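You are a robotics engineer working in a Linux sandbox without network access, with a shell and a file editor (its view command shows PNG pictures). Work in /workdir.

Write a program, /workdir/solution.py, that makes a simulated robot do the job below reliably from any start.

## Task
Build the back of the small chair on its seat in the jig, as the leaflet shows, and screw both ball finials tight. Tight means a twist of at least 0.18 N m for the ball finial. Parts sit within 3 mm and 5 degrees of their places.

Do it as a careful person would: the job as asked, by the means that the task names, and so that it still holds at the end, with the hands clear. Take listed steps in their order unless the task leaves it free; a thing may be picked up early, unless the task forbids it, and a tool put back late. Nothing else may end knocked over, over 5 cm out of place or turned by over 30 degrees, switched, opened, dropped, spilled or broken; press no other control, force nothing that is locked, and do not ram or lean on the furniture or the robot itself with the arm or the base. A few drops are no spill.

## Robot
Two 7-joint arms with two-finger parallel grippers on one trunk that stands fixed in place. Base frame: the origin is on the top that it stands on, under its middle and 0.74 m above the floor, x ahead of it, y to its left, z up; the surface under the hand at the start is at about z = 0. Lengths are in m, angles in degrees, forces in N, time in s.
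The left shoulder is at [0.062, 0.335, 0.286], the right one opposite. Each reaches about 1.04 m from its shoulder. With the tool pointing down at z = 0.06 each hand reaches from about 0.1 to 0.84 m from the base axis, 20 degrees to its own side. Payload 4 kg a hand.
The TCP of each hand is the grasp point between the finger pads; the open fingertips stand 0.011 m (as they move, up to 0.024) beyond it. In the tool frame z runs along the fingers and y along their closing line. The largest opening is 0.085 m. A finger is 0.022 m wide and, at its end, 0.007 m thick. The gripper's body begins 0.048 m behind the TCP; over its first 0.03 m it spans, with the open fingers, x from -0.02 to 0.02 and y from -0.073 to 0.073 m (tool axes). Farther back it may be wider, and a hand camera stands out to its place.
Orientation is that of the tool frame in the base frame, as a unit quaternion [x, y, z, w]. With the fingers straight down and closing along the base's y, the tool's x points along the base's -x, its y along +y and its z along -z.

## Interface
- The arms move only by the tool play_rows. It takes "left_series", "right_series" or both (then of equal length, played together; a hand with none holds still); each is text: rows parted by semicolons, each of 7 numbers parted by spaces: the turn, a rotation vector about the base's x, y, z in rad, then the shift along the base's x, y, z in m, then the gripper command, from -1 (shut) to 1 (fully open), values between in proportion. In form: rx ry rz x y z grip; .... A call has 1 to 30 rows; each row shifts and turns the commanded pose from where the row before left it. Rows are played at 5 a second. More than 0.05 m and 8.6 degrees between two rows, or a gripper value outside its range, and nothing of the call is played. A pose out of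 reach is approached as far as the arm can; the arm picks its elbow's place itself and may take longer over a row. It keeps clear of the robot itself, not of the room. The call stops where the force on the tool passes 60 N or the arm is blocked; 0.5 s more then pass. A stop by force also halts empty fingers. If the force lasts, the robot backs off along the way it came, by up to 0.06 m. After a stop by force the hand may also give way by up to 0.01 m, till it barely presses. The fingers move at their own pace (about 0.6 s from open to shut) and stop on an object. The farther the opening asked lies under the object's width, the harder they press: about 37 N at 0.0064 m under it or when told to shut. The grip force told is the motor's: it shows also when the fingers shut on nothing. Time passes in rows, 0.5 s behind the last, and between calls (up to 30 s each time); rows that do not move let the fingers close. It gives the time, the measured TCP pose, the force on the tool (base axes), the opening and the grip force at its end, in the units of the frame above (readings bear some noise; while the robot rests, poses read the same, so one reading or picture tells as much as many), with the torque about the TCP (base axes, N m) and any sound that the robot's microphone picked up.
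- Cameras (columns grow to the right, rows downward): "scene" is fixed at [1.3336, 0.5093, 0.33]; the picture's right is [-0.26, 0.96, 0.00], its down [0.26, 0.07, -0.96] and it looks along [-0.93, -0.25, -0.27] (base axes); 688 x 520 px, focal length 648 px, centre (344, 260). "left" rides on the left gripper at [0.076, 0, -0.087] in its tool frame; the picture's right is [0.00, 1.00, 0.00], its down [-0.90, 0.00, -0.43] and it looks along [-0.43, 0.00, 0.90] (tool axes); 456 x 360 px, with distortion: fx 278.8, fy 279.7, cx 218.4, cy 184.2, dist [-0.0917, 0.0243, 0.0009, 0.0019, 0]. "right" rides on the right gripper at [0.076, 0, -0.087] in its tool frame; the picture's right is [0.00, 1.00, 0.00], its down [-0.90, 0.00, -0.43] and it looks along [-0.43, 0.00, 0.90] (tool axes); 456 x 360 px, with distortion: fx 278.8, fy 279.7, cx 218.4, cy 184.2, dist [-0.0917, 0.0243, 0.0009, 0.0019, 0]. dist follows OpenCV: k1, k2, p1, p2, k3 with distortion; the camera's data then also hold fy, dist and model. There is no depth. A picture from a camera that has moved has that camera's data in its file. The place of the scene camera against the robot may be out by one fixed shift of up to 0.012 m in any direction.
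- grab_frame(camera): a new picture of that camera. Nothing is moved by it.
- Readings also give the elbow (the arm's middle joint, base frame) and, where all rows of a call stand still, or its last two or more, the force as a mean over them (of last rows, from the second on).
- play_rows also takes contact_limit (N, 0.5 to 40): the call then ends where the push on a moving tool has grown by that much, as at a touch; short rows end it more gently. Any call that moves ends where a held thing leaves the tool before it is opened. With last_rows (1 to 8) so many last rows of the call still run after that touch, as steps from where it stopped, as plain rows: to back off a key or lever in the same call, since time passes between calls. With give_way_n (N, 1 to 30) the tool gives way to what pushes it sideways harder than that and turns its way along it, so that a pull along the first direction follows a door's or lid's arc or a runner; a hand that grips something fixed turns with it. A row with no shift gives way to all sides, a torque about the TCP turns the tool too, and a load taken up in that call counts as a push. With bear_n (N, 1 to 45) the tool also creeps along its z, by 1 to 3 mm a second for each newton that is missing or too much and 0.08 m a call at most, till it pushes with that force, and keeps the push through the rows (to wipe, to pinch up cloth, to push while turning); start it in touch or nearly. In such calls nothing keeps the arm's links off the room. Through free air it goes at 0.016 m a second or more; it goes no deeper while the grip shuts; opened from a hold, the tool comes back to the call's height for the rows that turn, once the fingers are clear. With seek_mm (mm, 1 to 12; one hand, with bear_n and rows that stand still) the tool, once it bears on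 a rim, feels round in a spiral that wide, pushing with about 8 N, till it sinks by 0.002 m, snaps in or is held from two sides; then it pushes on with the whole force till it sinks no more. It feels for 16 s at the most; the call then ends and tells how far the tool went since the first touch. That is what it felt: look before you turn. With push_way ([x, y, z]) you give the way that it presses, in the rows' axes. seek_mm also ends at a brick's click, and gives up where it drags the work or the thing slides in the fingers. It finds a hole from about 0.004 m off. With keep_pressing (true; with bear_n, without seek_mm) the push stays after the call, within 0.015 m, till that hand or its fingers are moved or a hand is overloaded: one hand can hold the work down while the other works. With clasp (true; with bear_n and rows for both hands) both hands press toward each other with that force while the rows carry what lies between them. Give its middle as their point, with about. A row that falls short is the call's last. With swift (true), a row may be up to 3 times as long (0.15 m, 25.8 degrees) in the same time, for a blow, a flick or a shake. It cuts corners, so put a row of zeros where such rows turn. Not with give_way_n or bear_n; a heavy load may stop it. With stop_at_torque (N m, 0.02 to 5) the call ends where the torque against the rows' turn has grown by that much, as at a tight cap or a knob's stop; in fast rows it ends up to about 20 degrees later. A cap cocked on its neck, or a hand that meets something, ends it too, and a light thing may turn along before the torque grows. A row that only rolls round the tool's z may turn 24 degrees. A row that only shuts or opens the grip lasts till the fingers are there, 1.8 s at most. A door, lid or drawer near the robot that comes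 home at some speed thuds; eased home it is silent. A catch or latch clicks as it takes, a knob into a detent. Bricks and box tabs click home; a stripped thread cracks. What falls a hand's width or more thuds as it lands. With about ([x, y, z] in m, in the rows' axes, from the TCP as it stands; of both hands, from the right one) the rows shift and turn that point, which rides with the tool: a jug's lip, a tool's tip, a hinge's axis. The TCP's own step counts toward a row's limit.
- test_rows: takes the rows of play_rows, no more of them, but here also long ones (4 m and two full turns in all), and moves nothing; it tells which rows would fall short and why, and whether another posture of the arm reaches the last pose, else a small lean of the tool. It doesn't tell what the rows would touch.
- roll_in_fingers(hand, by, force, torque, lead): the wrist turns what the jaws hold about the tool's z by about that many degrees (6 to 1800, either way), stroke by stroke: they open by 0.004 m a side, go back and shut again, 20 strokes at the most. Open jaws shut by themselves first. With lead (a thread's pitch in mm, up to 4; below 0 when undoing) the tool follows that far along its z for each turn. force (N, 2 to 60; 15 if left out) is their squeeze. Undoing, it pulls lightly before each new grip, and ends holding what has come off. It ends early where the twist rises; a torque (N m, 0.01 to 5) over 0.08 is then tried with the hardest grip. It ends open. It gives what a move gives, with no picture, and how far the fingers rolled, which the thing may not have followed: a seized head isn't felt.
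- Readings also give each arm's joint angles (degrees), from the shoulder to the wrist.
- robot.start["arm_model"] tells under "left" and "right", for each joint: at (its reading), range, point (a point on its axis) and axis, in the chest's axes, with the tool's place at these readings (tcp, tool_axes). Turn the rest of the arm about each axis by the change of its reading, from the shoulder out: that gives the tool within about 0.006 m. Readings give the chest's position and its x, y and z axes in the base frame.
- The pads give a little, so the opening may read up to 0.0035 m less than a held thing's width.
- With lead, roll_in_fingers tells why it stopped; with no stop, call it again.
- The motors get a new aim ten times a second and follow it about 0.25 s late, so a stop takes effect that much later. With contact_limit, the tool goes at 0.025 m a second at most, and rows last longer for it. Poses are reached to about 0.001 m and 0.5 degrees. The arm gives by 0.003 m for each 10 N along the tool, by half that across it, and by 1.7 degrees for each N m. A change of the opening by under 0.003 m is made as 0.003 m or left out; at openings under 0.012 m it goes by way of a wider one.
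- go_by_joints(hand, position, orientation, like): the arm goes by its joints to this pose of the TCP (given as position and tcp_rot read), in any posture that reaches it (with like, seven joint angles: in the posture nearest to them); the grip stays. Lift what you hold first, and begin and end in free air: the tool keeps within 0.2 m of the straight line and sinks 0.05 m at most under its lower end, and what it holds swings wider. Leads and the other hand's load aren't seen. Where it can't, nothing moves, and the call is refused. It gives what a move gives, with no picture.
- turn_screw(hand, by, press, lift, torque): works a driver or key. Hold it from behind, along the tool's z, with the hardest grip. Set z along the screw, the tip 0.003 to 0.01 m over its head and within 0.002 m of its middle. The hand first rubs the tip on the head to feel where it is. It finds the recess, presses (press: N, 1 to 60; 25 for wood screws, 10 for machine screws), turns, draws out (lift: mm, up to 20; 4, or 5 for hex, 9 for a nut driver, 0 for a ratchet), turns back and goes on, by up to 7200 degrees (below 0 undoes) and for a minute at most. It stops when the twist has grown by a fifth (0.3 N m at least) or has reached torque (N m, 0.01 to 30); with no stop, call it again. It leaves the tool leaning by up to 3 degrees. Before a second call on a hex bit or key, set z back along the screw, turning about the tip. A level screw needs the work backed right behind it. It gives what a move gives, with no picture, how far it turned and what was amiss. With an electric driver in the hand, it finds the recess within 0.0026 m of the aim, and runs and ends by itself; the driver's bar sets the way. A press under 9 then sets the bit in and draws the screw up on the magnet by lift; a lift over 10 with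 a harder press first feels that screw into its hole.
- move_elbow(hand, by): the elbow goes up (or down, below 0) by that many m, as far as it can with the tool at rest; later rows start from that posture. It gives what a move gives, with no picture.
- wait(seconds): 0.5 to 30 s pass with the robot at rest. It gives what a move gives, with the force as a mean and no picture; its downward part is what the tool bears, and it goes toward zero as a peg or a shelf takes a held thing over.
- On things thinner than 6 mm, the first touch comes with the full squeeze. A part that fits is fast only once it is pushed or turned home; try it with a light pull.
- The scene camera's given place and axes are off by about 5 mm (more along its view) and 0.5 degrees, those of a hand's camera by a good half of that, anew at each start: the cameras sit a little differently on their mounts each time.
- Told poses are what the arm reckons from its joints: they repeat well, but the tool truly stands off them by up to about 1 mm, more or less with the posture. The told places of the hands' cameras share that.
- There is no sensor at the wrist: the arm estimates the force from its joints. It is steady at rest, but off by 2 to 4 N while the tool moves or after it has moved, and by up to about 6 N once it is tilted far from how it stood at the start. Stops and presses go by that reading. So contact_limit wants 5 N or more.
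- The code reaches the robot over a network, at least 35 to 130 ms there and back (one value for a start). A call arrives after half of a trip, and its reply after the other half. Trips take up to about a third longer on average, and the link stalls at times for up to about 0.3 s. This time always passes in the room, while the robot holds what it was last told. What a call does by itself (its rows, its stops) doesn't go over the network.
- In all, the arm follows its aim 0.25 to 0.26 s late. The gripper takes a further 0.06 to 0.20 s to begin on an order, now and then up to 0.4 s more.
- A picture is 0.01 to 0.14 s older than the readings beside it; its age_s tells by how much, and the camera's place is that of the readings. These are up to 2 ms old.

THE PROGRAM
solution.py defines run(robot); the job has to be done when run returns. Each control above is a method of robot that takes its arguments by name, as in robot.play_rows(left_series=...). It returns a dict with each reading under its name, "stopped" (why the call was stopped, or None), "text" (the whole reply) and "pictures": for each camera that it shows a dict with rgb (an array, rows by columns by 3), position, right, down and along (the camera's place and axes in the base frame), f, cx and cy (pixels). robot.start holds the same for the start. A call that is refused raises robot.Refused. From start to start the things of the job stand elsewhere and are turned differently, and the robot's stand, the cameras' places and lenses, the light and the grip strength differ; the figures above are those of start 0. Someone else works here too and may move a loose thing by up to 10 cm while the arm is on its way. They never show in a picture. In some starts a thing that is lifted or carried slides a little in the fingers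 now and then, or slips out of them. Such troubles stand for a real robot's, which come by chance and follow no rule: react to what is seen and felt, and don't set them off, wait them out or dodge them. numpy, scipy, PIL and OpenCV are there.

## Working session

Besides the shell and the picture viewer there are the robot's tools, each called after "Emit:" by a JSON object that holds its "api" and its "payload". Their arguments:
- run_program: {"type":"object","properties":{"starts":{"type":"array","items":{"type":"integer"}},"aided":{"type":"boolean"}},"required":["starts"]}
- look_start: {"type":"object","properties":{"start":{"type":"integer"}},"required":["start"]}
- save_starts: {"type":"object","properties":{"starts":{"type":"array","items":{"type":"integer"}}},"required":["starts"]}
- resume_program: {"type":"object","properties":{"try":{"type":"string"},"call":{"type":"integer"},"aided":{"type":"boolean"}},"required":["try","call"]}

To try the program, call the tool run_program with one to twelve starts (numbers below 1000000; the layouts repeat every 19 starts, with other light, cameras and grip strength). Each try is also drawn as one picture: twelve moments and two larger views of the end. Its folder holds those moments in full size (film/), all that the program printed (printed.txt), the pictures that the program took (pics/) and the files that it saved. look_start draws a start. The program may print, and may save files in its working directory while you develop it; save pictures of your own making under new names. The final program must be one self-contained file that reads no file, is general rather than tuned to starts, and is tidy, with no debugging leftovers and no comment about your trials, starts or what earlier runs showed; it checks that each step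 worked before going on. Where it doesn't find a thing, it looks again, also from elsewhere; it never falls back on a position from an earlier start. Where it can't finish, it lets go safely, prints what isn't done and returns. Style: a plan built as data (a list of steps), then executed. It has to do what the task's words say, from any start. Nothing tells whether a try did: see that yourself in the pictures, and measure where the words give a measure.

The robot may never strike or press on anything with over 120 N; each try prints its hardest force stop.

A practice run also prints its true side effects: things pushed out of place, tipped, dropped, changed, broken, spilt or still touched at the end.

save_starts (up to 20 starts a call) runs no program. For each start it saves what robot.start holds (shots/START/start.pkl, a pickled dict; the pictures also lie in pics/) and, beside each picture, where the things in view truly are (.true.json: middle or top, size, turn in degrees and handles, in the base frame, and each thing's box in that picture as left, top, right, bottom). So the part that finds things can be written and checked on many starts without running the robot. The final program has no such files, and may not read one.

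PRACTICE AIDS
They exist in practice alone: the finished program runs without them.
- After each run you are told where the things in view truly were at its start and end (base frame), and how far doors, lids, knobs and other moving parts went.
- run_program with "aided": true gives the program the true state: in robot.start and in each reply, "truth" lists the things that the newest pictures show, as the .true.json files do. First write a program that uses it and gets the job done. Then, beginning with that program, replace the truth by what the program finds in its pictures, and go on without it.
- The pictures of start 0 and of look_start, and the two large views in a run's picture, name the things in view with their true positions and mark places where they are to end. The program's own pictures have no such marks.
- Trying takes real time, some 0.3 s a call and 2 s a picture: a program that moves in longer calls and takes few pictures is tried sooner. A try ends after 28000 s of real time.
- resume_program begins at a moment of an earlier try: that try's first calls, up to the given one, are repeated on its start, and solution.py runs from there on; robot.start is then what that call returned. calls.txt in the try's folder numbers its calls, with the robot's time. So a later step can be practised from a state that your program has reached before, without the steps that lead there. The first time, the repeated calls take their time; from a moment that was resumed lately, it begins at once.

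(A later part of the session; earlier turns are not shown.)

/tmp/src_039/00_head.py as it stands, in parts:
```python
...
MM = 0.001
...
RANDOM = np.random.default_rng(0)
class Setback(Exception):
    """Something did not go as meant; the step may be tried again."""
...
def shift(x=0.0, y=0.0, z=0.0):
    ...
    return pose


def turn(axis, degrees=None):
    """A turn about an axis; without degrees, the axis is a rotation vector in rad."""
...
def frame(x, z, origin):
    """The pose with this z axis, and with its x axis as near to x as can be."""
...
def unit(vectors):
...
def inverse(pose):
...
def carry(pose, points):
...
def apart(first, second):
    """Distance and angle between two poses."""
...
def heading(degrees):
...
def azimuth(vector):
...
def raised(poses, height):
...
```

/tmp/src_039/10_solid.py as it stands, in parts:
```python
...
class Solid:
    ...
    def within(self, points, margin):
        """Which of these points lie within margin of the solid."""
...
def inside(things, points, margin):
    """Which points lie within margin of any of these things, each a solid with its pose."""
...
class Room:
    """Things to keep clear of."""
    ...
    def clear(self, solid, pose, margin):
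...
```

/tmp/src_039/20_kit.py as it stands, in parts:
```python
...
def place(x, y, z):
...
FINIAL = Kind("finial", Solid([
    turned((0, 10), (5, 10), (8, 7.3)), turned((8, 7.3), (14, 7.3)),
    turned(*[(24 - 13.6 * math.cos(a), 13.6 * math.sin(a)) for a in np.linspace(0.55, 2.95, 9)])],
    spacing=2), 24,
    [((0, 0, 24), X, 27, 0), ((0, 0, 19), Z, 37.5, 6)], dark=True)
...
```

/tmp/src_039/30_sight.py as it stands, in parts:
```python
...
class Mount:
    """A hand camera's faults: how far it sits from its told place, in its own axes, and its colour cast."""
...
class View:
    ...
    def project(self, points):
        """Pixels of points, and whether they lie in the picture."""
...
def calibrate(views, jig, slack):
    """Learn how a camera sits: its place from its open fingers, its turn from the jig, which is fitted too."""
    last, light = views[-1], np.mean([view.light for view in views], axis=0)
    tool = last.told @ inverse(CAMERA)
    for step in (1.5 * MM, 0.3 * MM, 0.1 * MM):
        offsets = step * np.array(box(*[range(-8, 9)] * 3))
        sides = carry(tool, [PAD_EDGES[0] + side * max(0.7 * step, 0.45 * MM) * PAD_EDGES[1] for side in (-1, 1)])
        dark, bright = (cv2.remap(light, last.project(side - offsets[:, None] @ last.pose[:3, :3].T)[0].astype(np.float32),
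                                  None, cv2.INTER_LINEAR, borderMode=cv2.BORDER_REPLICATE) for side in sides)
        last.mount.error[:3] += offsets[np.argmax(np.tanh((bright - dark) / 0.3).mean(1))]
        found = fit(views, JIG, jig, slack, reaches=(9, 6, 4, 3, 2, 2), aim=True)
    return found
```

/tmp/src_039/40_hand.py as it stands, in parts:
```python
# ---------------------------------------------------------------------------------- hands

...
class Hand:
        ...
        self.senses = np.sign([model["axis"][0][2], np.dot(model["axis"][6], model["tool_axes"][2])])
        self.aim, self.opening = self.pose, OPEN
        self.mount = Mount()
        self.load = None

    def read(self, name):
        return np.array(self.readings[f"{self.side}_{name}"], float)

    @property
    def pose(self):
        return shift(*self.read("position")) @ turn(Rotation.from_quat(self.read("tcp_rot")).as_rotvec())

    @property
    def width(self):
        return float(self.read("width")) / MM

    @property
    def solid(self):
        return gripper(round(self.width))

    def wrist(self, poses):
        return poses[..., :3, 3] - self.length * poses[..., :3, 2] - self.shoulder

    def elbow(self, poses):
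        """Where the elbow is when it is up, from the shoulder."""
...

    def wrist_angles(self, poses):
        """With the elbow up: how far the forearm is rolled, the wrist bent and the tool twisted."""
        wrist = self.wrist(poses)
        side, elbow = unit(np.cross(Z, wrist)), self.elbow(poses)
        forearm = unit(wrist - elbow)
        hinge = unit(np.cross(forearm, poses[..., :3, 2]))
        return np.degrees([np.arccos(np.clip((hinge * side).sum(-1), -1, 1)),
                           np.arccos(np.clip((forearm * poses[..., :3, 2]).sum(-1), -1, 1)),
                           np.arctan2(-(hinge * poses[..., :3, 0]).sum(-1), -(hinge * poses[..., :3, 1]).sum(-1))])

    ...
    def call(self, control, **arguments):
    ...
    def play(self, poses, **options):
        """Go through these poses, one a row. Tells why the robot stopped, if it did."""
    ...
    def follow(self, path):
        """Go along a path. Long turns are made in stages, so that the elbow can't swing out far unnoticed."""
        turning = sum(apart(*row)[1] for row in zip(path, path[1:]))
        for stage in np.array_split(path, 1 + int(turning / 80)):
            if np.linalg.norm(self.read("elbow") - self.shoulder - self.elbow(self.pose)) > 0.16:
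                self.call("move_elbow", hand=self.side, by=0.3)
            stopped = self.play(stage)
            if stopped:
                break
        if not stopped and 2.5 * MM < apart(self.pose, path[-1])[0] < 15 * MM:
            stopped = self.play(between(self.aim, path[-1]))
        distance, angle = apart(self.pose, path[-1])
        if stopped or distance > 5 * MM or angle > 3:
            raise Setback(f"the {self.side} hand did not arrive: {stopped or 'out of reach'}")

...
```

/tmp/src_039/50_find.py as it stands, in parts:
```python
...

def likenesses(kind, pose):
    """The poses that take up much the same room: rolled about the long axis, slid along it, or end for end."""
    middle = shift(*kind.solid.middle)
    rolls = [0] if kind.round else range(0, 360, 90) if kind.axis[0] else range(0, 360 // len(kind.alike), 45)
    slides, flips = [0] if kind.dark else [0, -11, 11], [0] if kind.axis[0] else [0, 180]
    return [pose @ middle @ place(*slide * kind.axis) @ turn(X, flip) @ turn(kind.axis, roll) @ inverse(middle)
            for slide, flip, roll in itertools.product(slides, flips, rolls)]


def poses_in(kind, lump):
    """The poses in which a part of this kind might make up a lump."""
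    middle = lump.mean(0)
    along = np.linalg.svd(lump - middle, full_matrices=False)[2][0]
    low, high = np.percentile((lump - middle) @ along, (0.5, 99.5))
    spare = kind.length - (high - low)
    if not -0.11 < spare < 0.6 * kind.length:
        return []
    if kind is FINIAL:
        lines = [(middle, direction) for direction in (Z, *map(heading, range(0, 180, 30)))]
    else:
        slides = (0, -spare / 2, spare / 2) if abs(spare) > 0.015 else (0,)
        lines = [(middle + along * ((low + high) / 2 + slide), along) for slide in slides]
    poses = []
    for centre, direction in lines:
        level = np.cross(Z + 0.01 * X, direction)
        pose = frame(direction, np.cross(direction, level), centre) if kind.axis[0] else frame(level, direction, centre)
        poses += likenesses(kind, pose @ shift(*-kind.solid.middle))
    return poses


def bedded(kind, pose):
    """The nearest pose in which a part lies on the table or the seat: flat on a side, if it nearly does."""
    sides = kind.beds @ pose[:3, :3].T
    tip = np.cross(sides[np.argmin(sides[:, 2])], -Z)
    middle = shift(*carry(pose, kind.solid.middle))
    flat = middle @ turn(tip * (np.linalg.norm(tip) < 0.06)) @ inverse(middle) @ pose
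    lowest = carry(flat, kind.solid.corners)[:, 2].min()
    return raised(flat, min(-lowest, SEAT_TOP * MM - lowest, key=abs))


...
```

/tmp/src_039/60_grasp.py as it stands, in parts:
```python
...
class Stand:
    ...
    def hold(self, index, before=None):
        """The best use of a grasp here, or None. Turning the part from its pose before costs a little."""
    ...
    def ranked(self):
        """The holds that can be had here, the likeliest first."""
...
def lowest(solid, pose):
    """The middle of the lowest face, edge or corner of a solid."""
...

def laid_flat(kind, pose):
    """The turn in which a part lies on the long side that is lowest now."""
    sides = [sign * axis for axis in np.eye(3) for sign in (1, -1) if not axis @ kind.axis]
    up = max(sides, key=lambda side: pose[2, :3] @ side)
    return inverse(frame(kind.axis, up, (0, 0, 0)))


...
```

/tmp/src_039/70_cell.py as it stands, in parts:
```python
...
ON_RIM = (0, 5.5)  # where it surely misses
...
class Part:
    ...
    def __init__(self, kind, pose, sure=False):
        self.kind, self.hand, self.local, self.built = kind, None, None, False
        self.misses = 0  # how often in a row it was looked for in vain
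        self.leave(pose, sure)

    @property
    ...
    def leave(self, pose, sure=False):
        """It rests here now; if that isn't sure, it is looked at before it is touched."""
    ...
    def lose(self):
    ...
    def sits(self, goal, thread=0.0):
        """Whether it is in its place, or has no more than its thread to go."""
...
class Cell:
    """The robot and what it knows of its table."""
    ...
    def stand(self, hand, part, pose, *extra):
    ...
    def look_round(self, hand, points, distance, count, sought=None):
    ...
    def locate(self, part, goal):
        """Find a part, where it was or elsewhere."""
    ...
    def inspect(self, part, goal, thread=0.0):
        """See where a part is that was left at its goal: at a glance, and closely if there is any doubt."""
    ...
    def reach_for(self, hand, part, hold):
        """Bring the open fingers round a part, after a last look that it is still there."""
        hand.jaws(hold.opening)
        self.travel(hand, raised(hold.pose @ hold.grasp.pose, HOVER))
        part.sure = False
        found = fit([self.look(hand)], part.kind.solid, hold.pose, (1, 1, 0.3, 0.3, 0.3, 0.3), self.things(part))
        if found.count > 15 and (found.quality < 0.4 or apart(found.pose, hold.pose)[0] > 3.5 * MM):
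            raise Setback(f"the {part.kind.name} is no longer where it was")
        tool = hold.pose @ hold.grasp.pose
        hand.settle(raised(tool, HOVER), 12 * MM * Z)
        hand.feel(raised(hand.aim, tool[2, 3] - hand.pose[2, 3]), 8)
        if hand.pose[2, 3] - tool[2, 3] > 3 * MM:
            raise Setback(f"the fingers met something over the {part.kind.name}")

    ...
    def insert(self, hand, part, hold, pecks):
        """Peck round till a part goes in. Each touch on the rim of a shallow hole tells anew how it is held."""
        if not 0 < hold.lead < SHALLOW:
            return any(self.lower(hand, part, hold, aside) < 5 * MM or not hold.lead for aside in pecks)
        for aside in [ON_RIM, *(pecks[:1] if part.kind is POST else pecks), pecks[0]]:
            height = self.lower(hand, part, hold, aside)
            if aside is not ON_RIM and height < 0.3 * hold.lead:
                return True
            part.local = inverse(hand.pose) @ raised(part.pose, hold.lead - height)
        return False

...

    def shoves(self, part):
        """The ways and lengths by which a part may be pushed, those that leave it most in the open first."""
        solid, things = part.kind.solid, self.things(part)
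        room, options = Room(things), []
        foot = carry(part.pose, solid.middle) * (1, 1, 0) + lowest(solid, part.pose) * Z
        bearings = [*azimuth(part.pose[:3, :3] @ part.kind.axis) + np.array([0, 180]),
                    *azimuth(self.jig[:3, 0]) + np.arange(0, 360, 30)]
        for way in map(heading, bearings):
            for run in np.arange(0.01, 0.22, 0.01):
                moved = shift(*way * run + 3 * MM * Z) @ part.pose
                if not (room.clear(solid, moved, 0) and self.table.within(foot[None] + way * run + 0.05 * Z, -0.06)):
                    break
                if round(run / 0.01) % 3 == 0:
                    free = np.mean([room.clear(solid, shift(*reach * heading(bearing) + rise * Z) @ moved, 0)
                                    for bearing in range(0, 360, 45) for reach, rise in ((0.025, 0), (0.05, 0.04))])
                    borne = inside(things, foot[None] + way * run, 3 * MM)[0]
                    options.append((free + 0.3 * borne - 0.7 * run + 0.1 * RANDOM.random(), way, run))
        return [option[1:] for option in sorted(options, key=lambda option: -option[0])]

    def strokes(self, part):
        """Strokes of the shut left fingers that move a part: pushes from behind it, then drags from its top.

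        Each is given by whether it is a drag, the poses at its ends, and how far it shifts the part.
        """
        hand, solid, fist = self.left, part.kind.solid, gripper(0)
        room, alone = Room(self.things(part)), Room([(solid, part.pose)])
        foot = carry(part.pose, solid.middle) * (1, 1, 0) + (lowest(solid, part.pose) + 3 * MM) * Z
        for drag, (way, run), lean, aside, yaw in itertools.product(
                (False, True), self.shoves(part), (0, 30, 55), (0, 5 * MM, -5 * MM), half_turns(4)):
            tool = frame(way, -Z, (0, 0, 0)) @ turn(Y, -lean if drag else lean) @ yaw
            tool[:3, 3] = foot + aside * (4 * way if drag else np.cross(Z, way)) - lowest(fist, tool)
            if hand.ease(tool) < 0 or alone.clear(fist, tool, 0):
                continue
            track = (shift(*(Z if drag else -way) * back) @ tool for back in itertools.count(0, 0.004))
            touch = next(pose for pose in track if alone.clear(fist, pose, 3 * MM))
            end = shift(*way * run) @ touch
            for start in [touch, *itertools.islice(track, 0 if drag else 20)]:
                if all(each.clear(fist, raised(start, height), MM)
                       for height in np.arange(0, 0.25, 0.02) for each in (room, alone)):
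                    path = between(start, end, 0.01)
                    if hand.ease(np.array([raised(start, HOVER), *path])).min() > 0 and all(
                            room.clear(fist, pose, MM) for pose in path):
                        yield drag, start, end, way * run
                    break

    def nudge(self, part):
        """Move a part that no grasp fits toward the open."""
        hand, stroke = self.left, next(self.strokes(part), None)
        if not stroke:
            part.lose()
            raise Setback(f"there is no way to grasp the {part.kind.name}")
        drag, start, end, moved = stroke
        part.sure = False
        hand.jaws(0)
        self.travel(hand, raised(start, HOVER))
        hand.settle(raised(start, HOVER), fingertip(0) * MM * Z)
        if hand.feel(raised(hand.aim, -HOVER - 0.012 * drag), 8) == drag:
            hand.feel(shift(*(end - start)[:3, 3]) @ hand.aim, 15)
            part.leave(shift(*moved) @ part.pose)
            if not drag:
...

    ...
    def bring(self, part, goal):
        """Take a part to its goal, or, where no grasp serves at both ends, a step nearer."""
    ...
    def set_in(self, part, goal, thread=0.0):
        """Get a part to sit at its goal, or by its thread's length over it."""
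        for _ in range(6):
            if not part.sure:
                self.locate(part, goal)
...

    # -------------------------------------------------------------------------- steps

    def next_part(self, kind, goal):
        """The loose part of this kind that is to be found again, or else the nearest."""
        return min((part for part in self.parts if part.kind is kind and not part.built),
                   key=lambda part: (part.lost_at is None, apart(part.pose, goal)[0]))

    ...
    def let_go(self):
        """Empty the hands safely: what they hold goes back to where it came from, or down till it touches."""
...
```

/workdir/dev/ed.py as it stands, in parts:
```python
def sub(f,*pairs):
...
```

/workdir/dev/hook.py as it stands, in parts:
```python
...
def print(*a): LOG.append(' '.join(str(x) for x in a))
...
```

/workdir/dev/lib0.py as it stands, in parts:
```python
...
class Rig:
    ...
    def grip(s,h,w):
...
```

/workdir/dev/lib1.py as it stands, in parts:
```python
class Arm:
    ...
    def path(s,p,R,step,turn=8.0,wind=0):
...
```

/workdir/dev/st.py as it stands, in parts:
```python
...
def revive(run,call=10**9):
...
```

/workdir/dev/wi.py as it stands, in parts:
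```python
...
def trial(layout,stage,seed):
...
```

```bash
cd /workdir; python3 - <<'E'
exec(open('dev/ed.py').read())
sub('src/40_hand.py',
('''    def wrist_angles(self, poses):''','''    @property
    def swivel(self):
        """How far the elbow has swung aside from being up."""
        elbows = self.elbow(self.pose), self.read("elbow") - self.shoulder
        up, now = unit(np.cross(self.wrist(self.pose), elbows))
        return math.degrees(math.acos(np.clip(up @ now, -1, 1)))

    def wrist_angles(self, poses):'''),
(('''        """Go along a path. Long turns''','''        if not stopped and 2.5'''),
'''        """Go along a path. Long turns are made in stages, so that the elbow can't swing down far unnoticed."""
        turning = sum(apart(*row)[1] for row in zip(path, path[1:]))
        for stage in np.array_split(path, 1 + int(turning / 50)):
            stopped = self.play(stage)
            if self.swivel > 28:
                self.call("move_elbow", hand=self.side, by=0.3)
            if stopped:
                break
'''))
sub('src/50_find.py',
(('def likenesses','def bedded'),'''def likenesses(kind, pose):
    """The poses that take up much the same room: rolled about the long axis, slid along it, or end for end."""
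    middle = shift(*kind.solid.middle)
    rolls = [0] if kind.round else range(0, 360, 90) if kind.axis[0] else range(0, 360 // len(kind.alike), 45)
    slides, flips = [0] if kind.dark else [0, -11, 11], [0] if kind.axis[0] else [0, 180]
    moves = [place(*slide * kind.axis) @ turn(X, flip) @ turn(kind.axis, roll)
             for slide, flip, roll in itertools.product(slides, flips, rolls)]
    if kind is FINIAL:  # it is nearly a ball
        moves += [turn(heading(bearing), 25) for bearing in range(0, 360, 90)]
    return [pose @ middle @ move @ inverse(middle) for move in moves]


def poses_in(kind, lump):
    """The poses in which a part of this kind might make up a lump."""
    def laid(centre, way):
        level = np.cross(Z + 0.01 * X, way)
        pose = frame(way, np.cross(way, level), centre) if kind.axis[0] else frame(level, way, centre)
        return pose @ shift(*-kind.solid.middle)

    middle = lump.mean(0)
    along = np.linalg.svd(lump - middle, full_matrices=False)[2][0]
    low, high = np.percentile((lump - middle) @ along, (0.5, 99.5))
    spare = kind.length - (high - low)
    if not -0.11 < spare < 0.6 * kind.length:
        return []
    if kind is FINIAL:
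        return [laid(middle, way) for way in (Z, -Z, *map(heading, range(0, 360, 30)))]
    slides = (0, -spare / 2, spare / 2) if abs(spare) > 0.015 else (0,)
    return [pose for slide in slides
            for pose in likenesses(kind, laid(middle + along * ((low + high) / 2 + slide), along))]


'''))
sub('src/60_grasp.py',
('''def laid_flat(''','''def openness(kind, pose, skins):
    """The room round a part's freest grip: to these points where they stand high over it, and where they are low."""
    ways = skins - carry(pose, [grip.point for grip in kind.grips] * np.array(MM))[:, None]
    gaps = np.linalg.norm(ways[..., :2], axis=-1)
    return sum(gaps.min(1, where=ways[..., 2] > height, initial=enough)
               for height, enough in ((0.03, 0.09), (-3 * MM, 0.035))).max()


def laid_flat('''))
sub('src/70_cell.py',
('''        self.misses = 0  # how often in a row it was looked for in vain
''','''        self.misses = 0  # how often in a row it was looked for in vain
        self.stuck = 0  # how often no way was found to move it
'''),
('''            if aside is not ON_RIM and height < 0.3 * hold.lead:
                return True
            part.local''','''            if height < -0.5 * hold.lead:  # it went down beside what it is to stand on
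                continue
            if aside is not ON_RIM and height < 0.3 * hold.lead:
                return True
            part.local'''),
(('    def shoves','    def strokes'),'''    def shoves(self, part):
        """The ways and lengths by which a part may be pushed, those that leave it most in the open first."""
        kind, solid, things = part.kind, part.kind.solid, self.things(part)
        room, options = Room(things), []
        skins = np.vstack([skin for *_, skin in room.things])
        skins = skins[np.linalg.norm((skins - part.pose[:3, 3])[:, :2], axis=1) < 0.3 + kind.length]
        foot, before = carry(part.pose, solid.middle) * (1, 1, 0), openness(kind, part.pose, skins)
        foot += lowest(solid, part.pose) * Z
        bearings = [*azimuth(part.pose[:3, :3] @ kind.axis) + np.array([0, 180]),
                    *azimuth(self.jig[:3, 0]) + np.arange(0, 360, 30)]
        for way in map(heading, bearings):
            for run in np.arange(0.0075, 0.22, 0.0075):
                moved, spot = shift(*way * run) @ part.pose, foot[None] + way * run
                if not (room.clear(solid, raised(moved, 3 * MM), 0) and self.table.within(spot + 0.05 * Z, -0.06)):
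                    break
                if round(run / 0.0075) % 2 == 0 and (gain := openness(kind, moved, skins) - before) >= 0:
                    borne = inside(things, spot, 3 * MM)[0]
                    options.append((8 * gain + 0.3 * borne - 0.7 * run + 0.05 * RANDOM.random(), way, run))
        return [option[1:] for option in sorted(options, key=lambda option: -option[0])]

'''),
('''        if not stroke:
            part.lose()
            raise Setback(f"there is no way to grasp the {part.kind.name}")
        drag, start, end, moved = stroke
        part.sure = False
''','''        part.sure = False
        if not stroke:
            part.stuck += 1
            if part.stuck > 1:  # what was taken for it may be something else
                part.lose()
            raise Setback(f"there is no way to grasp the {part.kind.name}")
        drag, start, end, moved = stroke
'''),
(('        for _ in range(6):\n            if not part.sure','    # ---------------------------------------------------------------'+'----------- steps'),
'''        for moves in itertools.count():
            if not part.sure:
                self.locate(part, goal)
            if part.sits(goal, thread):
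                return
            if moves == 6:
                raise Setback(f"the {part.kind.name} does not come to sit in its place")
            if self.bring(part, raised(goal, thread)):
                self.inspect(part, goal, thread)

'''),
('''        """The loose part of this kind that is to be found again, or else the nearest."""''','''        """The loose part of this kind that is to be found again, or else the nearest. A stuck one may wait."""'''),
('key=lambda part: (part.lost_at is None,','key=lambda part: (part.stuck, part.lost_at is None,'))
E
python3 --version; cat dev/b1.py dev/b2.py dev/c1.py | head -80; python3 dev/lg.py 039_start134 | grep -n -i "nudg\|DROP" | head -30;  python3 dev/lg.py 039_start138,039_start133,039_start140 | grep -n -i "nudg\|039_\|no way" | head -40
```

```text
Python 3.13.15
exec(open('dev/b0.py').read())
k,m=int(sys.argv[1]),int(sys.argv[2]); pat=sys.argv[3] if len(sys.argv)>3 else ''
for f in sorted(glob.glob(f'bench/*{pat}*.pkl'))[k::m]:
    b=case(f); c=b['c']; t0=time.time(); kind=b['kind']
    if not b['loose']: continue
    C=np.array([t['centre'] for t in b['loose']])
    if len(b['views'])==4:
        A=sum(np.eye(3)-np.outer(v.pose[:3,2],v.pose[:3,2]) for v in b['views']); spot=np.linalg.solve(A,sum((np.eye(3)-np.outer(v.pose[:3,2],v.pose[:3,2]))@v.pose[:3,3] for v in b['views']))
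        pts=lattice(spot,0.3,np.arange(0.004,0.28 if kind.dark else 0.15,0.004),4*MM)
    else: pts=lattice(c.table.middle,max(c.table.high-c.table.middle),np.arange(0.005,0.06,0.005),5*MM)
    F=c.search(b['views'],kind,find_lumps(b['views'],kind,pts,c.table,c.things())+(find_rods(b['views'],kind,spot,c.jig,c.things()) if len(b['views'])==4 and not kind.dark else []))
    d=[np.linalg.norm(C-carry(x.pose,kind.solid.middle),axis=1).min()*1000 for x in F]
    print('OK ' if d and d[0]<7 else 'ok2' if min(d[:2]+[99])<12 else 'BAD',f[6:-4],kind.name,len(b['views']),[(J(c,p),t['tilt']) for p,t in zip(C,b['loose'])],['q%.2f m%.0f d%.0f'%(x.quality,merit(x),e) for x,e in zip(F[:3],d)],'%.0fs'%(time.time()-t0),flush=True)
# quality of find_rods alone: python3 dev/b2.py k m kinds
exec(open('dev/b0.py').read())
k,m=int(sys.argv[1]),int(sys.argv[2]); names=sys.argv[3].split(','); n=0
for f in sorted(glob.glob('bench/*.pkl')):
    b=pickle.load(open(f,'rb'))
    if len(b['shots'])!=4 or b['kind'].split()[0] not in names or not b['loose'] or max(t['centre'][2] for t in b['loose'])<0.03: continue
    n+=1
    if n%m!=k: continue
    b=case(f); c=b['c']; kind=b['kind']; C=np.array([t['centre'] for t in b['loose']]); t0=time.time()
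    A=sum(np.eye(3)-np.outer(v.pose[:3,2],v.pose[:3,2]) for v in b['views']); spot=np.linalg.solve(A,sum((np.eye(3)-np.outer(v.pose[:3,2],v.pose[:3,2]))@v.pose[:3,3] for v in b['views']))
    R=find_rods(b['views'],kind,spot,c.jig,c.things()); out=[]
    for i,r in enumerate(R):
        w=unit(r[1]-r[0]); d=C-r.mean(0); d=d[np.argmin(np.linalg.norm(d,axis=1))]; out.append((np.linalg.norm(d-w*(d@w))*1000+abs(d@w)*200,i,np.linalg.norm(d-w*(d@w))*1000,abs(d@w)*1000))
    F=c.search(b['views'],kind,R); d=[np.linalg.norm(C-carry(x.pose,kind.solid.middle),axis=1).min()*1000 for x in F]
    print('OK ' if d and d[0]<7 else 'ok2' if min(d[:2]+[99])<12 else 'BAD',f[6:-4],kind.name,[(J(c,p),t['tilt']) for p,t in zip(C,b['loose'])],'rod #%d side %.0f along %.0f'%min(out)[1:],['q%.2f m%.0f d%.0f'%(x.quality,merit(x),e) for x,e in zip(F[:2],d)],'%.0fs'%(time.time()-t0),flush=True)
# rails: confirm from a perturbed truth.  python3 dev/c1.py k m
exec(open('dev/b0.py').read())
k,m=int(sys.argv[1]),int(sys.argv[2]); R=[]
for i,f in list(enumerate(sorted(glob.glob('cbench/lower*')+glob.glob('cbench/crest*'))))[k::m]:
    b=case(f); c=b['c']; kind=b['kind']
    if not b['loose']: continue
    t=b['loose'][0]
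    if min(abs(t['tilt']-a) for a in (0,90,180))>3: continue
    rng=np.random.default_rng(i); M=shift(*kind.solid.middle)
    T=shift(*t['centre'])@turn(Z,t['yaw'])@turn(X,t['tilt'])
    if sum(v.project(np.array(t['centre']))[1] for v in b['views'])<3: continue
    start=T@place(*rng.normal(size=3)*(6,2,2))@turn(X,rng.choice([0,0,90,180]))@turn(Z,rng.normal())@inverse(M)
    p=Part(kind,start); c.parts.append(p); c.look_round=lambda *a:b['views']; F=[]
    _b=best_fit
    def best_fit(V,s,G,slack,o,*a):
        F[:]=sorted((_b(V,s,[g],slack,o,*a) for g in G),key=merit,reverse=True); return F[0]
    ok=c.confirm(p,c.jig); best_fit=_b; P=p.pose if ok else F[0].pose
    d=carry(inverse(T),carry(P,kind.solid.middle))*1000; up=np.degrees(np.arccos(np.clip(P[2,2],-1,1)))
    right=abs(up-t['tilt'])<15; rival=max([merit(x) for x in F if abs(np.degrees(np.arccos(np.clip(x.pose[2,2],-1,1)))-t['tilt'])>15]+[0])
    ground='wood' if t['centre'][2]>0.04 else 'table'; R.append((kind.name,ground,ok,right,F[0].quality,np.linalg.norm(d),rival/max(merit(F[0]),1)))
    if not ok or not right or np.linalg.norm(d)>2.5 or R[-1][-1]>0.85: print(f[7:-4],ground,ok,'tilt %d/%.0f q%.2f n%d'%(t['tilt'],up,F[0].quality,F[0].count),d.round(1),'rival %.2f'%R[-1][-1])
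for key in sorted({r[:2] for r in R}):
    A=np.array([r[2:] for r in R if r[:2]==key],float); print(key,len(A),'ok %.2f right %.2f'%tuple(A[:,:2].mean(0)),'q',np.percentile(A[:,2],[0,10,50]),'d',np.percentile(A[:,3],[50,90,100]),'rival',np.percentile(A[:,4],[50,90]))
11:DROP post lane row 8 at [-125 92 88] -> [([-263, 139, 22], 99)]
17: [128 270s] nudged post [-262 139 22] -> [-262 199 22]
39:DROP lower rail lane row 11 at [240 -20 171] -> [([225, -34, 37], 2)]
54:DROP spindle lane row 0 at [-249 25 74] -> [([-250, 26, 84], 0)]
67:DROP spindle lane row 7 at [-232 149 74] -> [([-199, 208, 8], 92)]
82:DROP spindle lane row 4 at [-52 132 141] -> [([-50, 224, 8], 92)]
118:DROP spindle lane row 7 at [-284 117 73] -> [([-272, 190, 8], 92)]
139:DROP splat lane row 5 at [-224 -24 74] -> [([-359, -59, 28], 90)]
145: [1076 2036s] nudged splat [-358 -58 27] -> [-332 -73 27]
150: [1127 2110s] nudged splat [-343 -64 27] -> [-370 -49 27]
155: [1184 2190s] nudged splat [ 0 -41 41] -> [-30 -41 41]
158:DROP splat lane row 0 at [ 46 -39 91] -> [([-26, -40, 41], 90)]
164: [1252 2301s] nudged splat [-26 -40 41] -> [ 4 -40 41]
176:DROP crest rail lane row 11 at [ 0 54 299] -> [([-5, 43, 60], 0)]
182: [1400 2568s] nudged crest rail [-4 44 60] -> [26 44 60]
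184: [1421 2616s] nudged crest rail [21 44 60] -> [-39 44 60]
186: [1446 2669s] nudged crest rail [-30 43 60] -> [ 0 43 60]
188: [1471 2721s] nudged crest rail [-10 44 60] -> [-40 44 60]
190: [1494 2776s] nudged crest rail [-31 44 60] -> [29 44 60]
192: [1513 2813s] nudged crest rail [24 44 60] -> [-6 44 60]
195: [1535 2855s] nudged crest rail [ 5 43 60] -> [35 43 60]
197: [1555 2895s] nudged crest rail [30 43 60] -> [60 43 60]
200: [1580 2952s] nudged crest rail [51 44 60] -> [81 44 60]
213:DROP finial lane row 0 at [239 -20 59] -> [([188, 5, 13], 81)]
230:DROP finial lane row 2 at [313 107 52] -> [([298, -33, 13], 81)]
1:039_start138
37: [295 590s] nudged lower rail [197 -45 15] -> [197 15 15]
39: [314 619s] nudged lower rail [197 7 15] -> [197 -23 15]
41: [334 655s] nudged lower rail [198 -15 15] -> [198 15 15]
43: [356 691s] nudged lower rail [198 6 15] -> [198 -84 15]
107: [793 1433s] nudged spindle [-199 -6 8] -> [-199 174 8]
113: [844 1523s] nudged spindle [-212 -1 8] -> [-186 -16 8]
118: [888 1584s] nudged spindle [-212 0 8] -> [-212 30 8]
123:fourth spindle: there is no way to grasp the spindle
128: [964 1730s] nudged spindle [-203 18 8] -> [-203 198 8]
203:039_start133
264: [465 906s] nudged spindle [239 245 8] -> [180 256 8]
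266: [484 948s] nudged spindle [190 252 8] -> [ 72 273 8]
334: [955 1786s] nudged splat [290 102 5] -> [290 72 5]
348: [1114 2044s] nudged splat [56 61 41] -> [-4 65 41]
350: [1133 2078s] nudged splat [ 2 66 41] -> [ 2 96 41]
359:splat: there is no way to grasp the splat
363:splat: there is no way to grasp the splat
410:039_start140
432:first post: there is no way to grasp the post
436:first post: there is no way to grasp the post
```

```bash
cd /workdir; cat dev/wi.py; cat dev/nom.py; head -30 dev/t4.py
```

```text
# what-if: kinematic stand-in, random resting poses
import sys; ARGS=sys.argv[1:]; sys.argv=['x','[]']
exec(open('dev/t3.py').read())
def setpose(h,T,q7=None):
    h.readings[h.side+'_position']=T[:3,3]; h.readings[h.side+'_tcp_rot']=Rotation.from_matrix(T[:3,:3]).as_quat(); h.aim=T
    h.readings[h.side+'_elbow']=h.shoulder+h.elbow(T); q=np.array(h.readings[h.side+'_joint angles'],float); tw=h.wrist_angles(T)[2]
    q[2]=0; q[6]=h.senses[1]*(tw if q7 is not None else tw+360*round((h.senses[1]*q[6]-tw)/360)); h.readings[h.side+'_joint angles']=q
def play(h,poses,**k):
    for T in poses: setpose(h,T)
Hand.play=play; Hand.reaches=lambda h,path: h.ease(np.array(path),181).min()>-3
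def call(h,control,**k):
    if control=='go_by_joints': setpose(h,shift(*k['position'])@turn(Rotation.from_quat(k['orientation']).as_rotvec()),0)
Hand.call=call
def jaws(h,o): h.opening=o; h.readings[h.side+'_width']=o*MM
Hand.jaws=jaws
TRACE=[]
def reach_for(c,h,p,hold): h.jaws(hold.opening); c.travel(h,raised(hold.pose@hold.grasp.pose,HOVER)); h.play([hold.pose@hold.grasp.pose]); TRACE.append('%s:%d'%(desc(hold),hold.grasp.width))
def shut_on(c,h,p,hold): h.jaws(hold.grasp.width); return inverse(hold.grasp.pose)
def insert(c,h,p,hold,pecks): h.play([hold.pose@inverse(p.local)]); TRACE.append('>'+desc(hold)); return True
Cell.reach_for,Cell.shut_on,Cell.insert=reach_for,shut_on,insert
Cell.watch=lambda c,p:None
def locate(c,p,goal): c.travel(c.right,c.wayside); p.sure=True
Cell.locate=locate
def inspect(c,p,*a): c.travel(c.right,c.lookout); p.sure=True
Cell.inspect=inspect
def random_rest(c,part,rng):
    k=part.kind; room=Room(c.things(part))
    while True:
        if k.axis[0]: R=turn(X,rng.choice([0,90,270,180] if k is RAIL else [0,90,270]))
        else: R=turn(X,{POST:92,SPINDLE:92,SPLAT:90,FINIAL:83}[k])
        T=c.jig@place(rng.uniform(-450,500),rng.uniform(-170,330),0)@turn(Z,rng.uniform(0,360))@R@shift(*-k.solid.middle)
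        T=raised(T,-carry(T,k.solid.corners)[:,2].min())
        for z in (0,0.037,0.024):
            P=raised(T,z); mid=carry(P,k.solid.middle)*(1,1,0)+(z-0.002)*Z
            if room.clear(k.solid,raised(P,0.0006),0.0003) and (z==0 or any(s.within(carry(inverse(p),mid)[None],0)[0] for s,p in c.fixtures[:2])): return P
def trial(layout,stage,seed):
    rng=np.random.default_rng(seed); c=cell_for(layout); TRACE.clear()
    for step in PLAN[1:stage]:
        k,spot=step.arguments[:2]; g=c.jig@place(*spot); p=c.next_part(k,g); p.leave(g,True); p.built=True
    k,spot=PLAN[stage].arguments[:2]; g=c.jig@place(*spot); p=c.next_part(k,g); p.leave(random_rest(c,p,rng),True)
    setpose(c.right,c.wayside,0); setpose(c.left,c.left.home(-20),0); return c,p,g,0.006*(k is FINIAL)
if __name__=='__main__' and ARGS:
    from collections import Counter
    tally=Counter()
    for seed in range(*eval(ARGS[1])):
        stages=eval(ARGS[0]); stage=stages[seed%len(stages)]; c,p,g,th=trial(seed%19,stage,seed); P=inverse(c.jig)@p.pose; t0=time.time(); msgs=[]
        for _ in range(4):
            try: c.let_go(); c.set_in(p,g,th); break
            except Setback as e: msgs.append(str(e)[-22:])
        key='ok' if not msgs else 'late' if len(msgs)<4 else 'FAIL'; tally[p.kind.name,key]+=1
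        if msgs or len(ARGS)>2: print(seed,stage,p.kind.name,key,(carry(P,p.kind.solid.middle)*1000).round(),'az%.0f up%.0f'%(azimuth(P[:3,:3]@p.kind.axis),np.degrees(np.arccos(P[2,2].clip(-1,1)))),dict(Counter(msgs)),*TRACE[:8],'%.0fs'%(time.time()-t0),flush=True)
    print(sorted(tally.items()))
# nominal kinematic run: rows and foot heights per carry
import sys; A=sys.argv[1:]; sys.argv=['x']
exec(open('dev/wi.py').read().split("if __name__")[0])
H=[]
def play(h,poses,**k):
    for T in poses:
        setpose(h,T)
        if h.load: H.append(carry(h.load.pose,h.load.kind.solid.corners)[:,2].min())
Hand.play=play
for i in eval(A[0]):
    c=cell_for(i); setpose(c.right,c.lookout,0); setpose(c.left,c.left.home(-20),0); out=[]; t0=time.time()
    for step in PLAN[1:-1]:
        k,spot=step.arguments[:2]; g=c.jig@place(*spot); H.clear(); TRACE.clear()
        try: p=c.next_part(k,g); c.set_in(p,g,0.006*(k is FINIAL))
        except Setback as e: out.append('FAIL %s %s'%(k.name,e)); break
        except ValueError: continue
        p.leave(g,True); p.built=True; out.append("%s%d:%s"%(k.name[:2],len(H),'/'.join('%.0f'%(x*1000) for x in np.percentile(H,[25,50,75]))))
    print(i,*out,'%.0fs'%(time.time()-t0))
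# offline: accuracy of two-camera fits of held / placed parts
exec(open('dev/all.py').read())
import re,sys
def nums(s): return np.array([float(x) for x in re.findall(r'-?\d+\.?\d*',s)])
def session(run):
    S=load(run); import os
    f=glob.glob('runs/%s/log.txt'%run) or glob.glob('runs/%s/printed.txt'%run); L=open(f[0]).read().split('\n')
    M={}
    for l in L:
        m=re.match(r'\s+\[\d+ \d+s\] (left|right) \[(.*)\] \[(.*)\] cast (.*)',l)
        if m: M[m[1]]=Mount(); M[m[1]].error=np.r_[nums(m[2])*MM,np.radians(nums(m[3]))]; M[m[1]].cast=float(m[4])
        m=re.match(r'\s+\[\d+ \d+s\] jig \[(.*?)\] yaw (\S+)',l)
        if m: jig=shift(*nums(m[1])*MM)@turn(Z,float(m[2]))
    return S,L,M,jig
GOALS=[(s.arguments[0],s.arguments[1]) for s in PLAN[1:-1]]
def cases(run):
    S,L,M,jig=session(run); by={int(s['tag']):s for s in S}; true=seat_true(alltruth(S[:10]))
    for l in L:
        m=re.match(r'\s+\[(\d+) \d+s\] (watch|inspect)',l)
        if not m or int(m[1]) not in by or int(m[1])-1 not in by: continue
        a,b=by[int(m[1])-1],by[int(m[1])]
        if a['cam']==b['cam']: continue
        T={(t['name'],tuple(t['centre'])):t for s in(a,b) for t in s['truth'] if kind_of(t['name'])}.values()
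        tl=tool(a['read'],'left'); 
        t=min(T,key=lambda t:np.linalg.norm((np.array(t['centre'])-tl[:3,3])*(1,1,0.15)))
        if t['tilt']>1 or np.linalg.norm((np.array(t['centre'])-tl[:3,3])[:2])>0.04: continue
        k=kind_of(t['name']); pose=shift(*t['centre'])@turn(Z,45)@shift(*-k.solid.middle)
        things=[(JIG,jig)]
        for kk,spot in GOALS:
            g=true@place(*spot)
```

```bash
cd /workdir; cat > dev/wh.py <<'E'
# what-if with parts lying close to things: nudges needed.  wh.py new|old from to
import sys; A=sys.argv[1:]; sys.argv=['x']
exec(open('dev/wi.py').read().split("if __name__")[0])
if A[0]=='old':
    s=open('/tmp/src_039/70_cell.py').read(); import textwrap
    exec(textwrap.dedent(s[s.index('    def shoves'):s.index('    def strokes')])); Cell.shoves=shoves
N=[]
def nudge(c,p):
    st=next(c.strokes(p),None)
    if not st: raise Setback('no way')
    N.append((carry(inverse(c.jig),st[3]+c.jig[:3,3])[:2]*1000).round().astype(int).tolist()); P=shift(*st[3]*max(0.3,1-0.006/np.linalg.norm(st[3])))@p.pose
    room=Room(c.things(p))
    if not inside(c.things(p),(carry(P,p.kind.solid.middle)*(1,1,0)+(lowest(p.kind.solid,P)[2]-0.001)*Z)[None],0.001)[0]:
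        while room.clear(p.kind.solid,raised(P,-0.001),0): P=raised(P,-0.001)
    p.leave(P,True)
Cell.nudge=nudge
_rr=random_rest
def random_rest(c,p,rng):
    skins=np.vstack([s for *_,s in Room(c.things(p)).things])
    while True:
        P=_rr(c,p,rng)
        if openness(p.kind,P,skins)<0.075: return P
from collections import Counter
tally=Counter()
for seed in range(int(A[1]),int(A[2])):
    stages=[4,5,6,7,8,8,9,10,11,3,2]; stage=stages[seed%len(stages)]; c,p,g,th=trial(seed%19,stage,seed); P=inverse(c.jig)@p.pose; t0=time.time(); msgs=[]; N.clear()
    for _ in range(2):
        try: c.let_go(); c.set_in(p,g,th); break
        except Setback as e: msgs.append(str(e)[-22:])
    key='FAIL' if len(msgs)==2 else min(len(N),4); tally[key]+=1
    if key not in (0,1): print(seed,stage,p.kind.name,key,(carry(P,p.kind.solid.middle)*1000).round(),'az%.0f up%.0f'%(azimuth(P[:3,:3]@p.kind.axis),np.degrees(np.arccos(P[2,2].clip(-1,1)))),set(msgs),N[:6],'%.0fs'%(time.time()-t0),flush=True)
print(tally)
E
export OMP_NUM_THREADS=1; (timeout 1500 python3 dev/wh.py old 0 44 > /tmp/old.txt 2>&1 &); timeout 560 python3 dev/wh.py new 0 44 > /tmp/new.txt 2>&1; cat /tmp/old.txt; echo; cat /tmp/new.txt
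```

```text
0 4 spindle FAIL [23. 95. 45.] az-167 up92 {'no way'} [] 41s
1 5 spindle FAIL [34. 85. 45.] az-179 up92 {'no way'} [] 35s
3 7 spindle FAIL [-36. 111.  45.] az11 up92 {'no way'} [] 26s
4 8 splat FAIL [55. 90. 41.] az-29 up90 {'no way'} [] 26s
5 8 splat FAIL [32. 83. 41.] az-5 up90 {'no way'} [[-26, 15]] 35s
6 9 crest rail FAIL [ 23. 102.  48.] az-39 up90 {'me to sit in its place'} [[-26, 15], [-26, -15], [-26, 15], [-26, -15], [26, -15], [26, -15]] 128s
14 7 spindle 2 [ 49. 158.   8.] az-6 up92 set() [[-30, 0], [0, 30]] 19s
15 8 splat FAIL [ 5. 93. 41.] az-166 up90 {'no way'} [[-26, -15], [0, 30]] 42s
16 8 splat FAIL [-66.  91.  41.] az32 up90 {'no way'} [] 12s
17 9 crest rail FAIL [-19.  93.  48.] az39 up90 {'me to sit in its place'} [[26, 15], [-26, -15], [-23, -19], [-23, -19], [30, 0], [23, 19]] 114s

0 4 spindle FAIL [23. 95. 45.] az-167 up92 {'me to sit in its place'} [[-13, -8], [13, 8], [-13, -8], [13, 8], [-13, -8], [13, 8]] 297s
1 5 spindle FAIL [34. 85. 45.] az-179 up92 {'no way'} [[0, 15]] 76s
3 7 spindle FAIL [-36. 111.  45.] az11 up92 {'no way'} [] 46s
4 8 splat FAIL [55. 90. 41.] az-29 up90 {'no way'} [] 47s
5 8 splat FAIL [32. 83. 41.] az-5 up90 {'no way'} [[-7, 13]] 61s
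```

```bash
cd /workdir; pkill -f wh.py; sed -i 's/if openness(p.kind,P,skins)<0.075: return P/m=carry(inverse(c.jig)@P,p.kind.solid.middle)\n        if openness(p.kind,P,skins)<0.1 and not (abs(m[0])<0.15 and 0.068<m[1]<0.121): return P/' dev/wh.py
export OMP_NUM_THREADS=1; (timeout 1150 python3 dev/wh.py old 0 66 > /tmp/old.txt 2>&1 &); timeout 1150 python3 dev/wh.py new 0 66 > /tmp/new.txt 2>&1; cat /tmp/old.txt; echo; cat /tmp/new.txt
```

```text
Still running in the background as job /tmp/bash_jobs.1000/f99898652a3b (pid 11184).
```

```bash
sleep 100; cat /tmp/old.txt; echo; cat /tmp/new.txt
```

```text
6 9 crest rail 4 [-13.  35.  48.] az174 up90 {'me to sit in its place'} [[-30, 0], [30, 0], [30, -3], [-30, 0], [-30, 0], [119, -13]] 88s
17 9 crest rail FAIL [89. 56. 48.] az-29 up90 {'me to sit in its place'} [[-30, 0], [-26, 14], [26, -15], [-26, 14], [-53, 29], [-26, 14]] 115s
27 8 splat FAIL [32. 60. 41.] az-5 up90 {'no way'} [[-30, 0], [-15, 26], [0, 30]] 53s
28 9 crest rail 4 [89. 48. 48.] az-16 up90 {'me to sit in its place'} [[-30, 0], [-30, 0], [26, 15], [-29, 8], [60, -104]] 73s
30 11 finial FAIL [ 32. 271.  13.] az-34 up83 {'no way'} [[26, 15], [26, 15]] 26s
37 8 splat FAIL [-33.  53.  41.] az167 up90 {'no way'} [[30, 0], [15, 26], [0, 30]] 55s
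39 9 crest rail FAIL [-116.   47.   48.] az8 up90 {'me to sit in its place'} [[60, 0], [-30, 0], [30, 0], [30, 0], [-30, 0], [30, 4]] 143s

17 9 crest rail FAIL [89. 56. 48.] az-29 up90 {'no way', 'me to sit in its place'} [[-143, 82], [-26, 15], [15, 0], [30, 0], [-13, 7], [15, 0]] 215s
30 11 finial FAIL [ 32. 271.  13.] az-34 up83 {'no way'} [[52, 30]] 25s
37 8 splat 3 [-33.  53.  41.] az167 up90 set() [[30, 0], [15, 0], [-30, -52]] 59s
39 9 crest rail 2 [-116.   47.   48.] az8 up90 set() [[-13, 8], [-15, -26]] 48s
50 9 crest rail 3 [-79.  51.  48.] az23 up90 set() [[-26, -15], [-15, 0], [26, -15]] 47s
64 3 lower rail FAIL [-393.    1.   34.] az-9 up180 {'no way'} [[30, -5]] 16s
Counter({0: 52, 1: 8, 'FAIL': 3, 3: 2, 2: 1})
```

```bash
cd /workdir; cat > /tmp/a.py <<'E'
import sys; sys.argv=['x','new','0','0']
exec(open('dev/wh.py').read())
c,p,g,th=trial(30%19,11,30)
J=lambda p:(carry(inverse(c.jig),p)*1000).round()
L=c.fixtures[2][1]; print('leaflet',J(carry(L,[(-.21,-.096,0),(.21,-.096,0),(-.21,.044,.265),(.21,.044,.265)])))
print(J(carry(p.pose,p.kind.solid.middle)), carry(p.pose,p.kind.solid.middle), 'dist shoulder',np.linalg.norm((p.pose[:3,3]-c.left.shoulder)[:2]))
s=c.stand(c.left,p,p.pose); print('finite',np.isfinite(s.costs).sum(), 'holds',len(list(itertools.islice(s.ranked(),50))))
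s=c.stand(c.right,p,p.pose); print('finite',np.isfinite(s.costs).sum(), 'holds',len(list(itertools.islice(s.ranked(),50))))
print([( (c.jig[:3,:3].T@w*r*1000).round()[:2].tolist()) for w,r in c.shoves(p)][:30])
print('table',J(c.table.corners[ConvexHull(c.table.corners).vertices])[:,:2].tolist()[:20])
E
OMP_NUM_THREADS=1 python3 /tmp/a.py; cat /tmp/old.txt | tail -4
```

```text
Counter()
leaflet [[ 69. 213.   0.]
 [483. 286.   0.]
 [ 45. 351. 265.]
 [458. 424. 265.]]
[ 32. 271.  13.] [0.26 0.35 0.01] dist shoulder 0.17960485368458048
finite 1352 holds 0
finite 2380 holds 0
[[-60.0, 0.0], [-90.0, 0.0], [-75.0, 0.0], [-78.0, -45.0], [-65.0, -38.0], [-117.0, -68.0], [-52.0, -30.0], [-104.0, -60.0], [-105.0, 0.0], [-91.0, -53.0], [-120.0, 0.0], [-45.0, -78.0], [-38.0, -65.0], [-65.0, 38.0], [-62.0, 42.0], [-130.0, -75.0], [-135.0, 0.0], [-0.0, 165.0], [-45.0, 0.0], [-210.0, 0.0], [-52.0, 30.0], [-195.0, 0.0], [-165.0, 0.0], [-150.0, 0.0], [-39.0, -23.0], [-75.0, 50.0], [-180.0, 0.0], [-143.0, -83.0], [-50.0, 34.0], [-78.0, 45.0]]
table [[-700.0, -200.0], [-700.0, -200.0], [-700.0, 500.0], [-700.0, 500.0], [700.0, -200.0], [700.0, -200.0], [700.0, 500.0], [700.0, 500.0]]
28 9 crest rail 4 [89. 48. 48.] az-16 up90 {'me to sit in its place'} [[-30, 0], [-30, 0], [26, 15], [-29, 8], [60, -104]] 73s
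30 11 finial FAIL [ 32. 271.  13.] az-34 up83 {'no way'} [[26, 15], [26, 15]] 26s
37 8 splat FAIL [-33.  53.  41.] az167 up90 {'no way'} [[30, 0], [15, 26], [0, 30]] 55s
39 9 crest rail FAIL [-116.   47.   48.] az8 up90 {'me to sit in its place'} [[60, 0], [-30, 0], [30, 0], [30, 0], [-30, 0], [30, 4]] 143s
```

```bash
cd /workdir; pkill -f wh.py; awk 'length>120{print FILENAME": "FNR": "length": "$0}' src/*.py; cat src/*.py > /tmp/clean.py; python3 -m pyflakes /tmp/clean.py 2>&1 | head; python3 - <<'E'
import ast,re,collections
s=open('/tmp/clean.py').read(); t=ast.parse(s)
names=collections.Counter(re.findall(r'[A-Za-z_]\w*',s))
defs=[n.name for n in ast.walk(t) if isinstance(n,(ast.FunctionDef,ast.ClassDef))]+[n.id for n in ast.walk(t) if isinstance(n,ast.Name) and isinstance(n.ctx,ast.Store)]+[n.attr for n in ast.walk(t) if isinstance(n,ast.Attribute) and isinstance(n.ctx,ast.Store)]
print([d for d in set(defs) if names[d]<2])
E
OMP_NUM_THREADS=1 timeout 500 python3 dev/nom.py "range(19)" | cut -c1-60,150-260
```

```text
src/30_sight.py: 189: 123:         dark, bright = (cv2.remap(light, last.project(side - offsets[:, None] @ last.pose[:3, :3].T)[0].astype(np.float32),
src/70_cell.py: 623: 121:         views = self.look_round(self.left, np.vstack([carry(part.pose, part.kind.ends) for part in self.parts]), 0.38, 3)
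python3.13: No module named pyflakes
[]
0 po30:84/89/89 po25:67/104/104 lo105:90/95/95 sp42:50/54/74i51:56/96/244 9s
1 po30:84/89/89 po25:67/104/104 lo107:90/95/95 sp42:50/54/7464:47/62/93 6s
2 po30:84/89/89 po25:67/104/104 lo62:90/90/112 sp42:50/54/7466:56/133/213 6s
3 po30:84/89/89 po25:67/104/104 lo60:90/95/95 sp44:65/74/80 0:56/103/244 7s
4 po30:84/89/89 po25:67/104/104 lo57:90/90/125 sp42:50/54/7460:54/62/249 6s
5 po30:84/89/89 po23:55/97/104 lo74:90/95/206 sp48:74/104/13 fi114:44/47/84 7s
6 po30:84/89/89 po25:67/104/104 lo72:90/90/209 sp42:50/54/74i64:54/62/87 6s
7 po30:84/89/89 po23:55/97/104 lo60:90/95/95 sp50:74/89/134 46:56/241/309 7s
8 po30:84/89/89 po25:67/104/104 lo57:84/90/90 sp42:50/54/74 8:55/150/249 6s
9 po30:84/89/89 po23:55/97/104 lo60:81/90/90 sp48:74/104/134fi54:50/244/256 6s
10 po30:84/89/89 po23:55/97/104 lo72:90/95/185 sp48:74/104/16 fi70:45/70/90 6s
11 po30:84/89/89 po25:67/104/104 lo59:90/95/95 sp42:50/54/74i60:50/82/215 13s
12 po30:84/89/89 po25:67/104/104 lo53:76/84/105 sp42:50/54/7i59:57/75/248 6s
13 po30:84/89/89 po25:67/104/104 lo60:90/95/95 sp42:50/54/7464:50/54/194 9s
14 po30:84/89/89 po25:67/104/104 lo75:90/95/198 sp42:50/54/7i62:50/52/63 6s
15 po30:84/89/89 po25:67/104/104 lo75:90/95/215 sp42:50/54/758:50/83/219 10s
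16 po30:84/89/89 po25:67/104/104 lo60:84/90/90 sp42:50/54/7406:46/49/87 8s
17 po30:84/89/89 po25:67/104/104 lo59:90/90/95 sp42:50/54/748:50/53/199 38s
18 po30:84/89/89 po25:67/104/104 lo72:90/95/173 sp42:50/54/7i73:56/65/117 6s
```

```bash
cd /workdir; python3 - <<'E'
exec(open('dev/ed.py').read())
sub('src/30_sight.py',
(('        dark, bright = (cv2','        last.mount.error[:3] +='),'''        pixels = last.project(sides[:, None] - offsets[:, None] @ last.pose[:3, :3].T)[0].astype(np.float32)
        dark, bright = (cv2.remap(light, side, None, cv2.INTER_LINEAR, borderMode=cv2.BORDER_REPLICATE)
                        for side in pixels)
'''))
sub('src/70_cell.py',
('''        views = self.look_round(self.left, np.vstack([carry(part.pose, part.kind.ends) for part in self.parts]), 0.38, 3)
''','''        ends = np.vstack([carry(part.pose, part.kind.ends) for part in self.parts])
        views = self.look_round(self.left, ends, 0.38, 3)
'''))
E
cat > /tmp/a.py <<'E'
import sys; sys.argv=['x']
exec(open('dev/st.py').read())
c,S=revive('036_start120'); m=Mount(); m.cast=c.left.mount.cast
print(open('dev/all.py').read()[:1500])
E
OMP_NUM_THREADS=1 python3 /tmp/a.py; dev/mk.sh; cp -r src /tmp/src_040
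```

```text
import glob
exec(''.join(open(f).read() for f in sorted(glob.glob('/workdir/src/*.py')))+open('/workdir/dev/dv.py').read())

built
```

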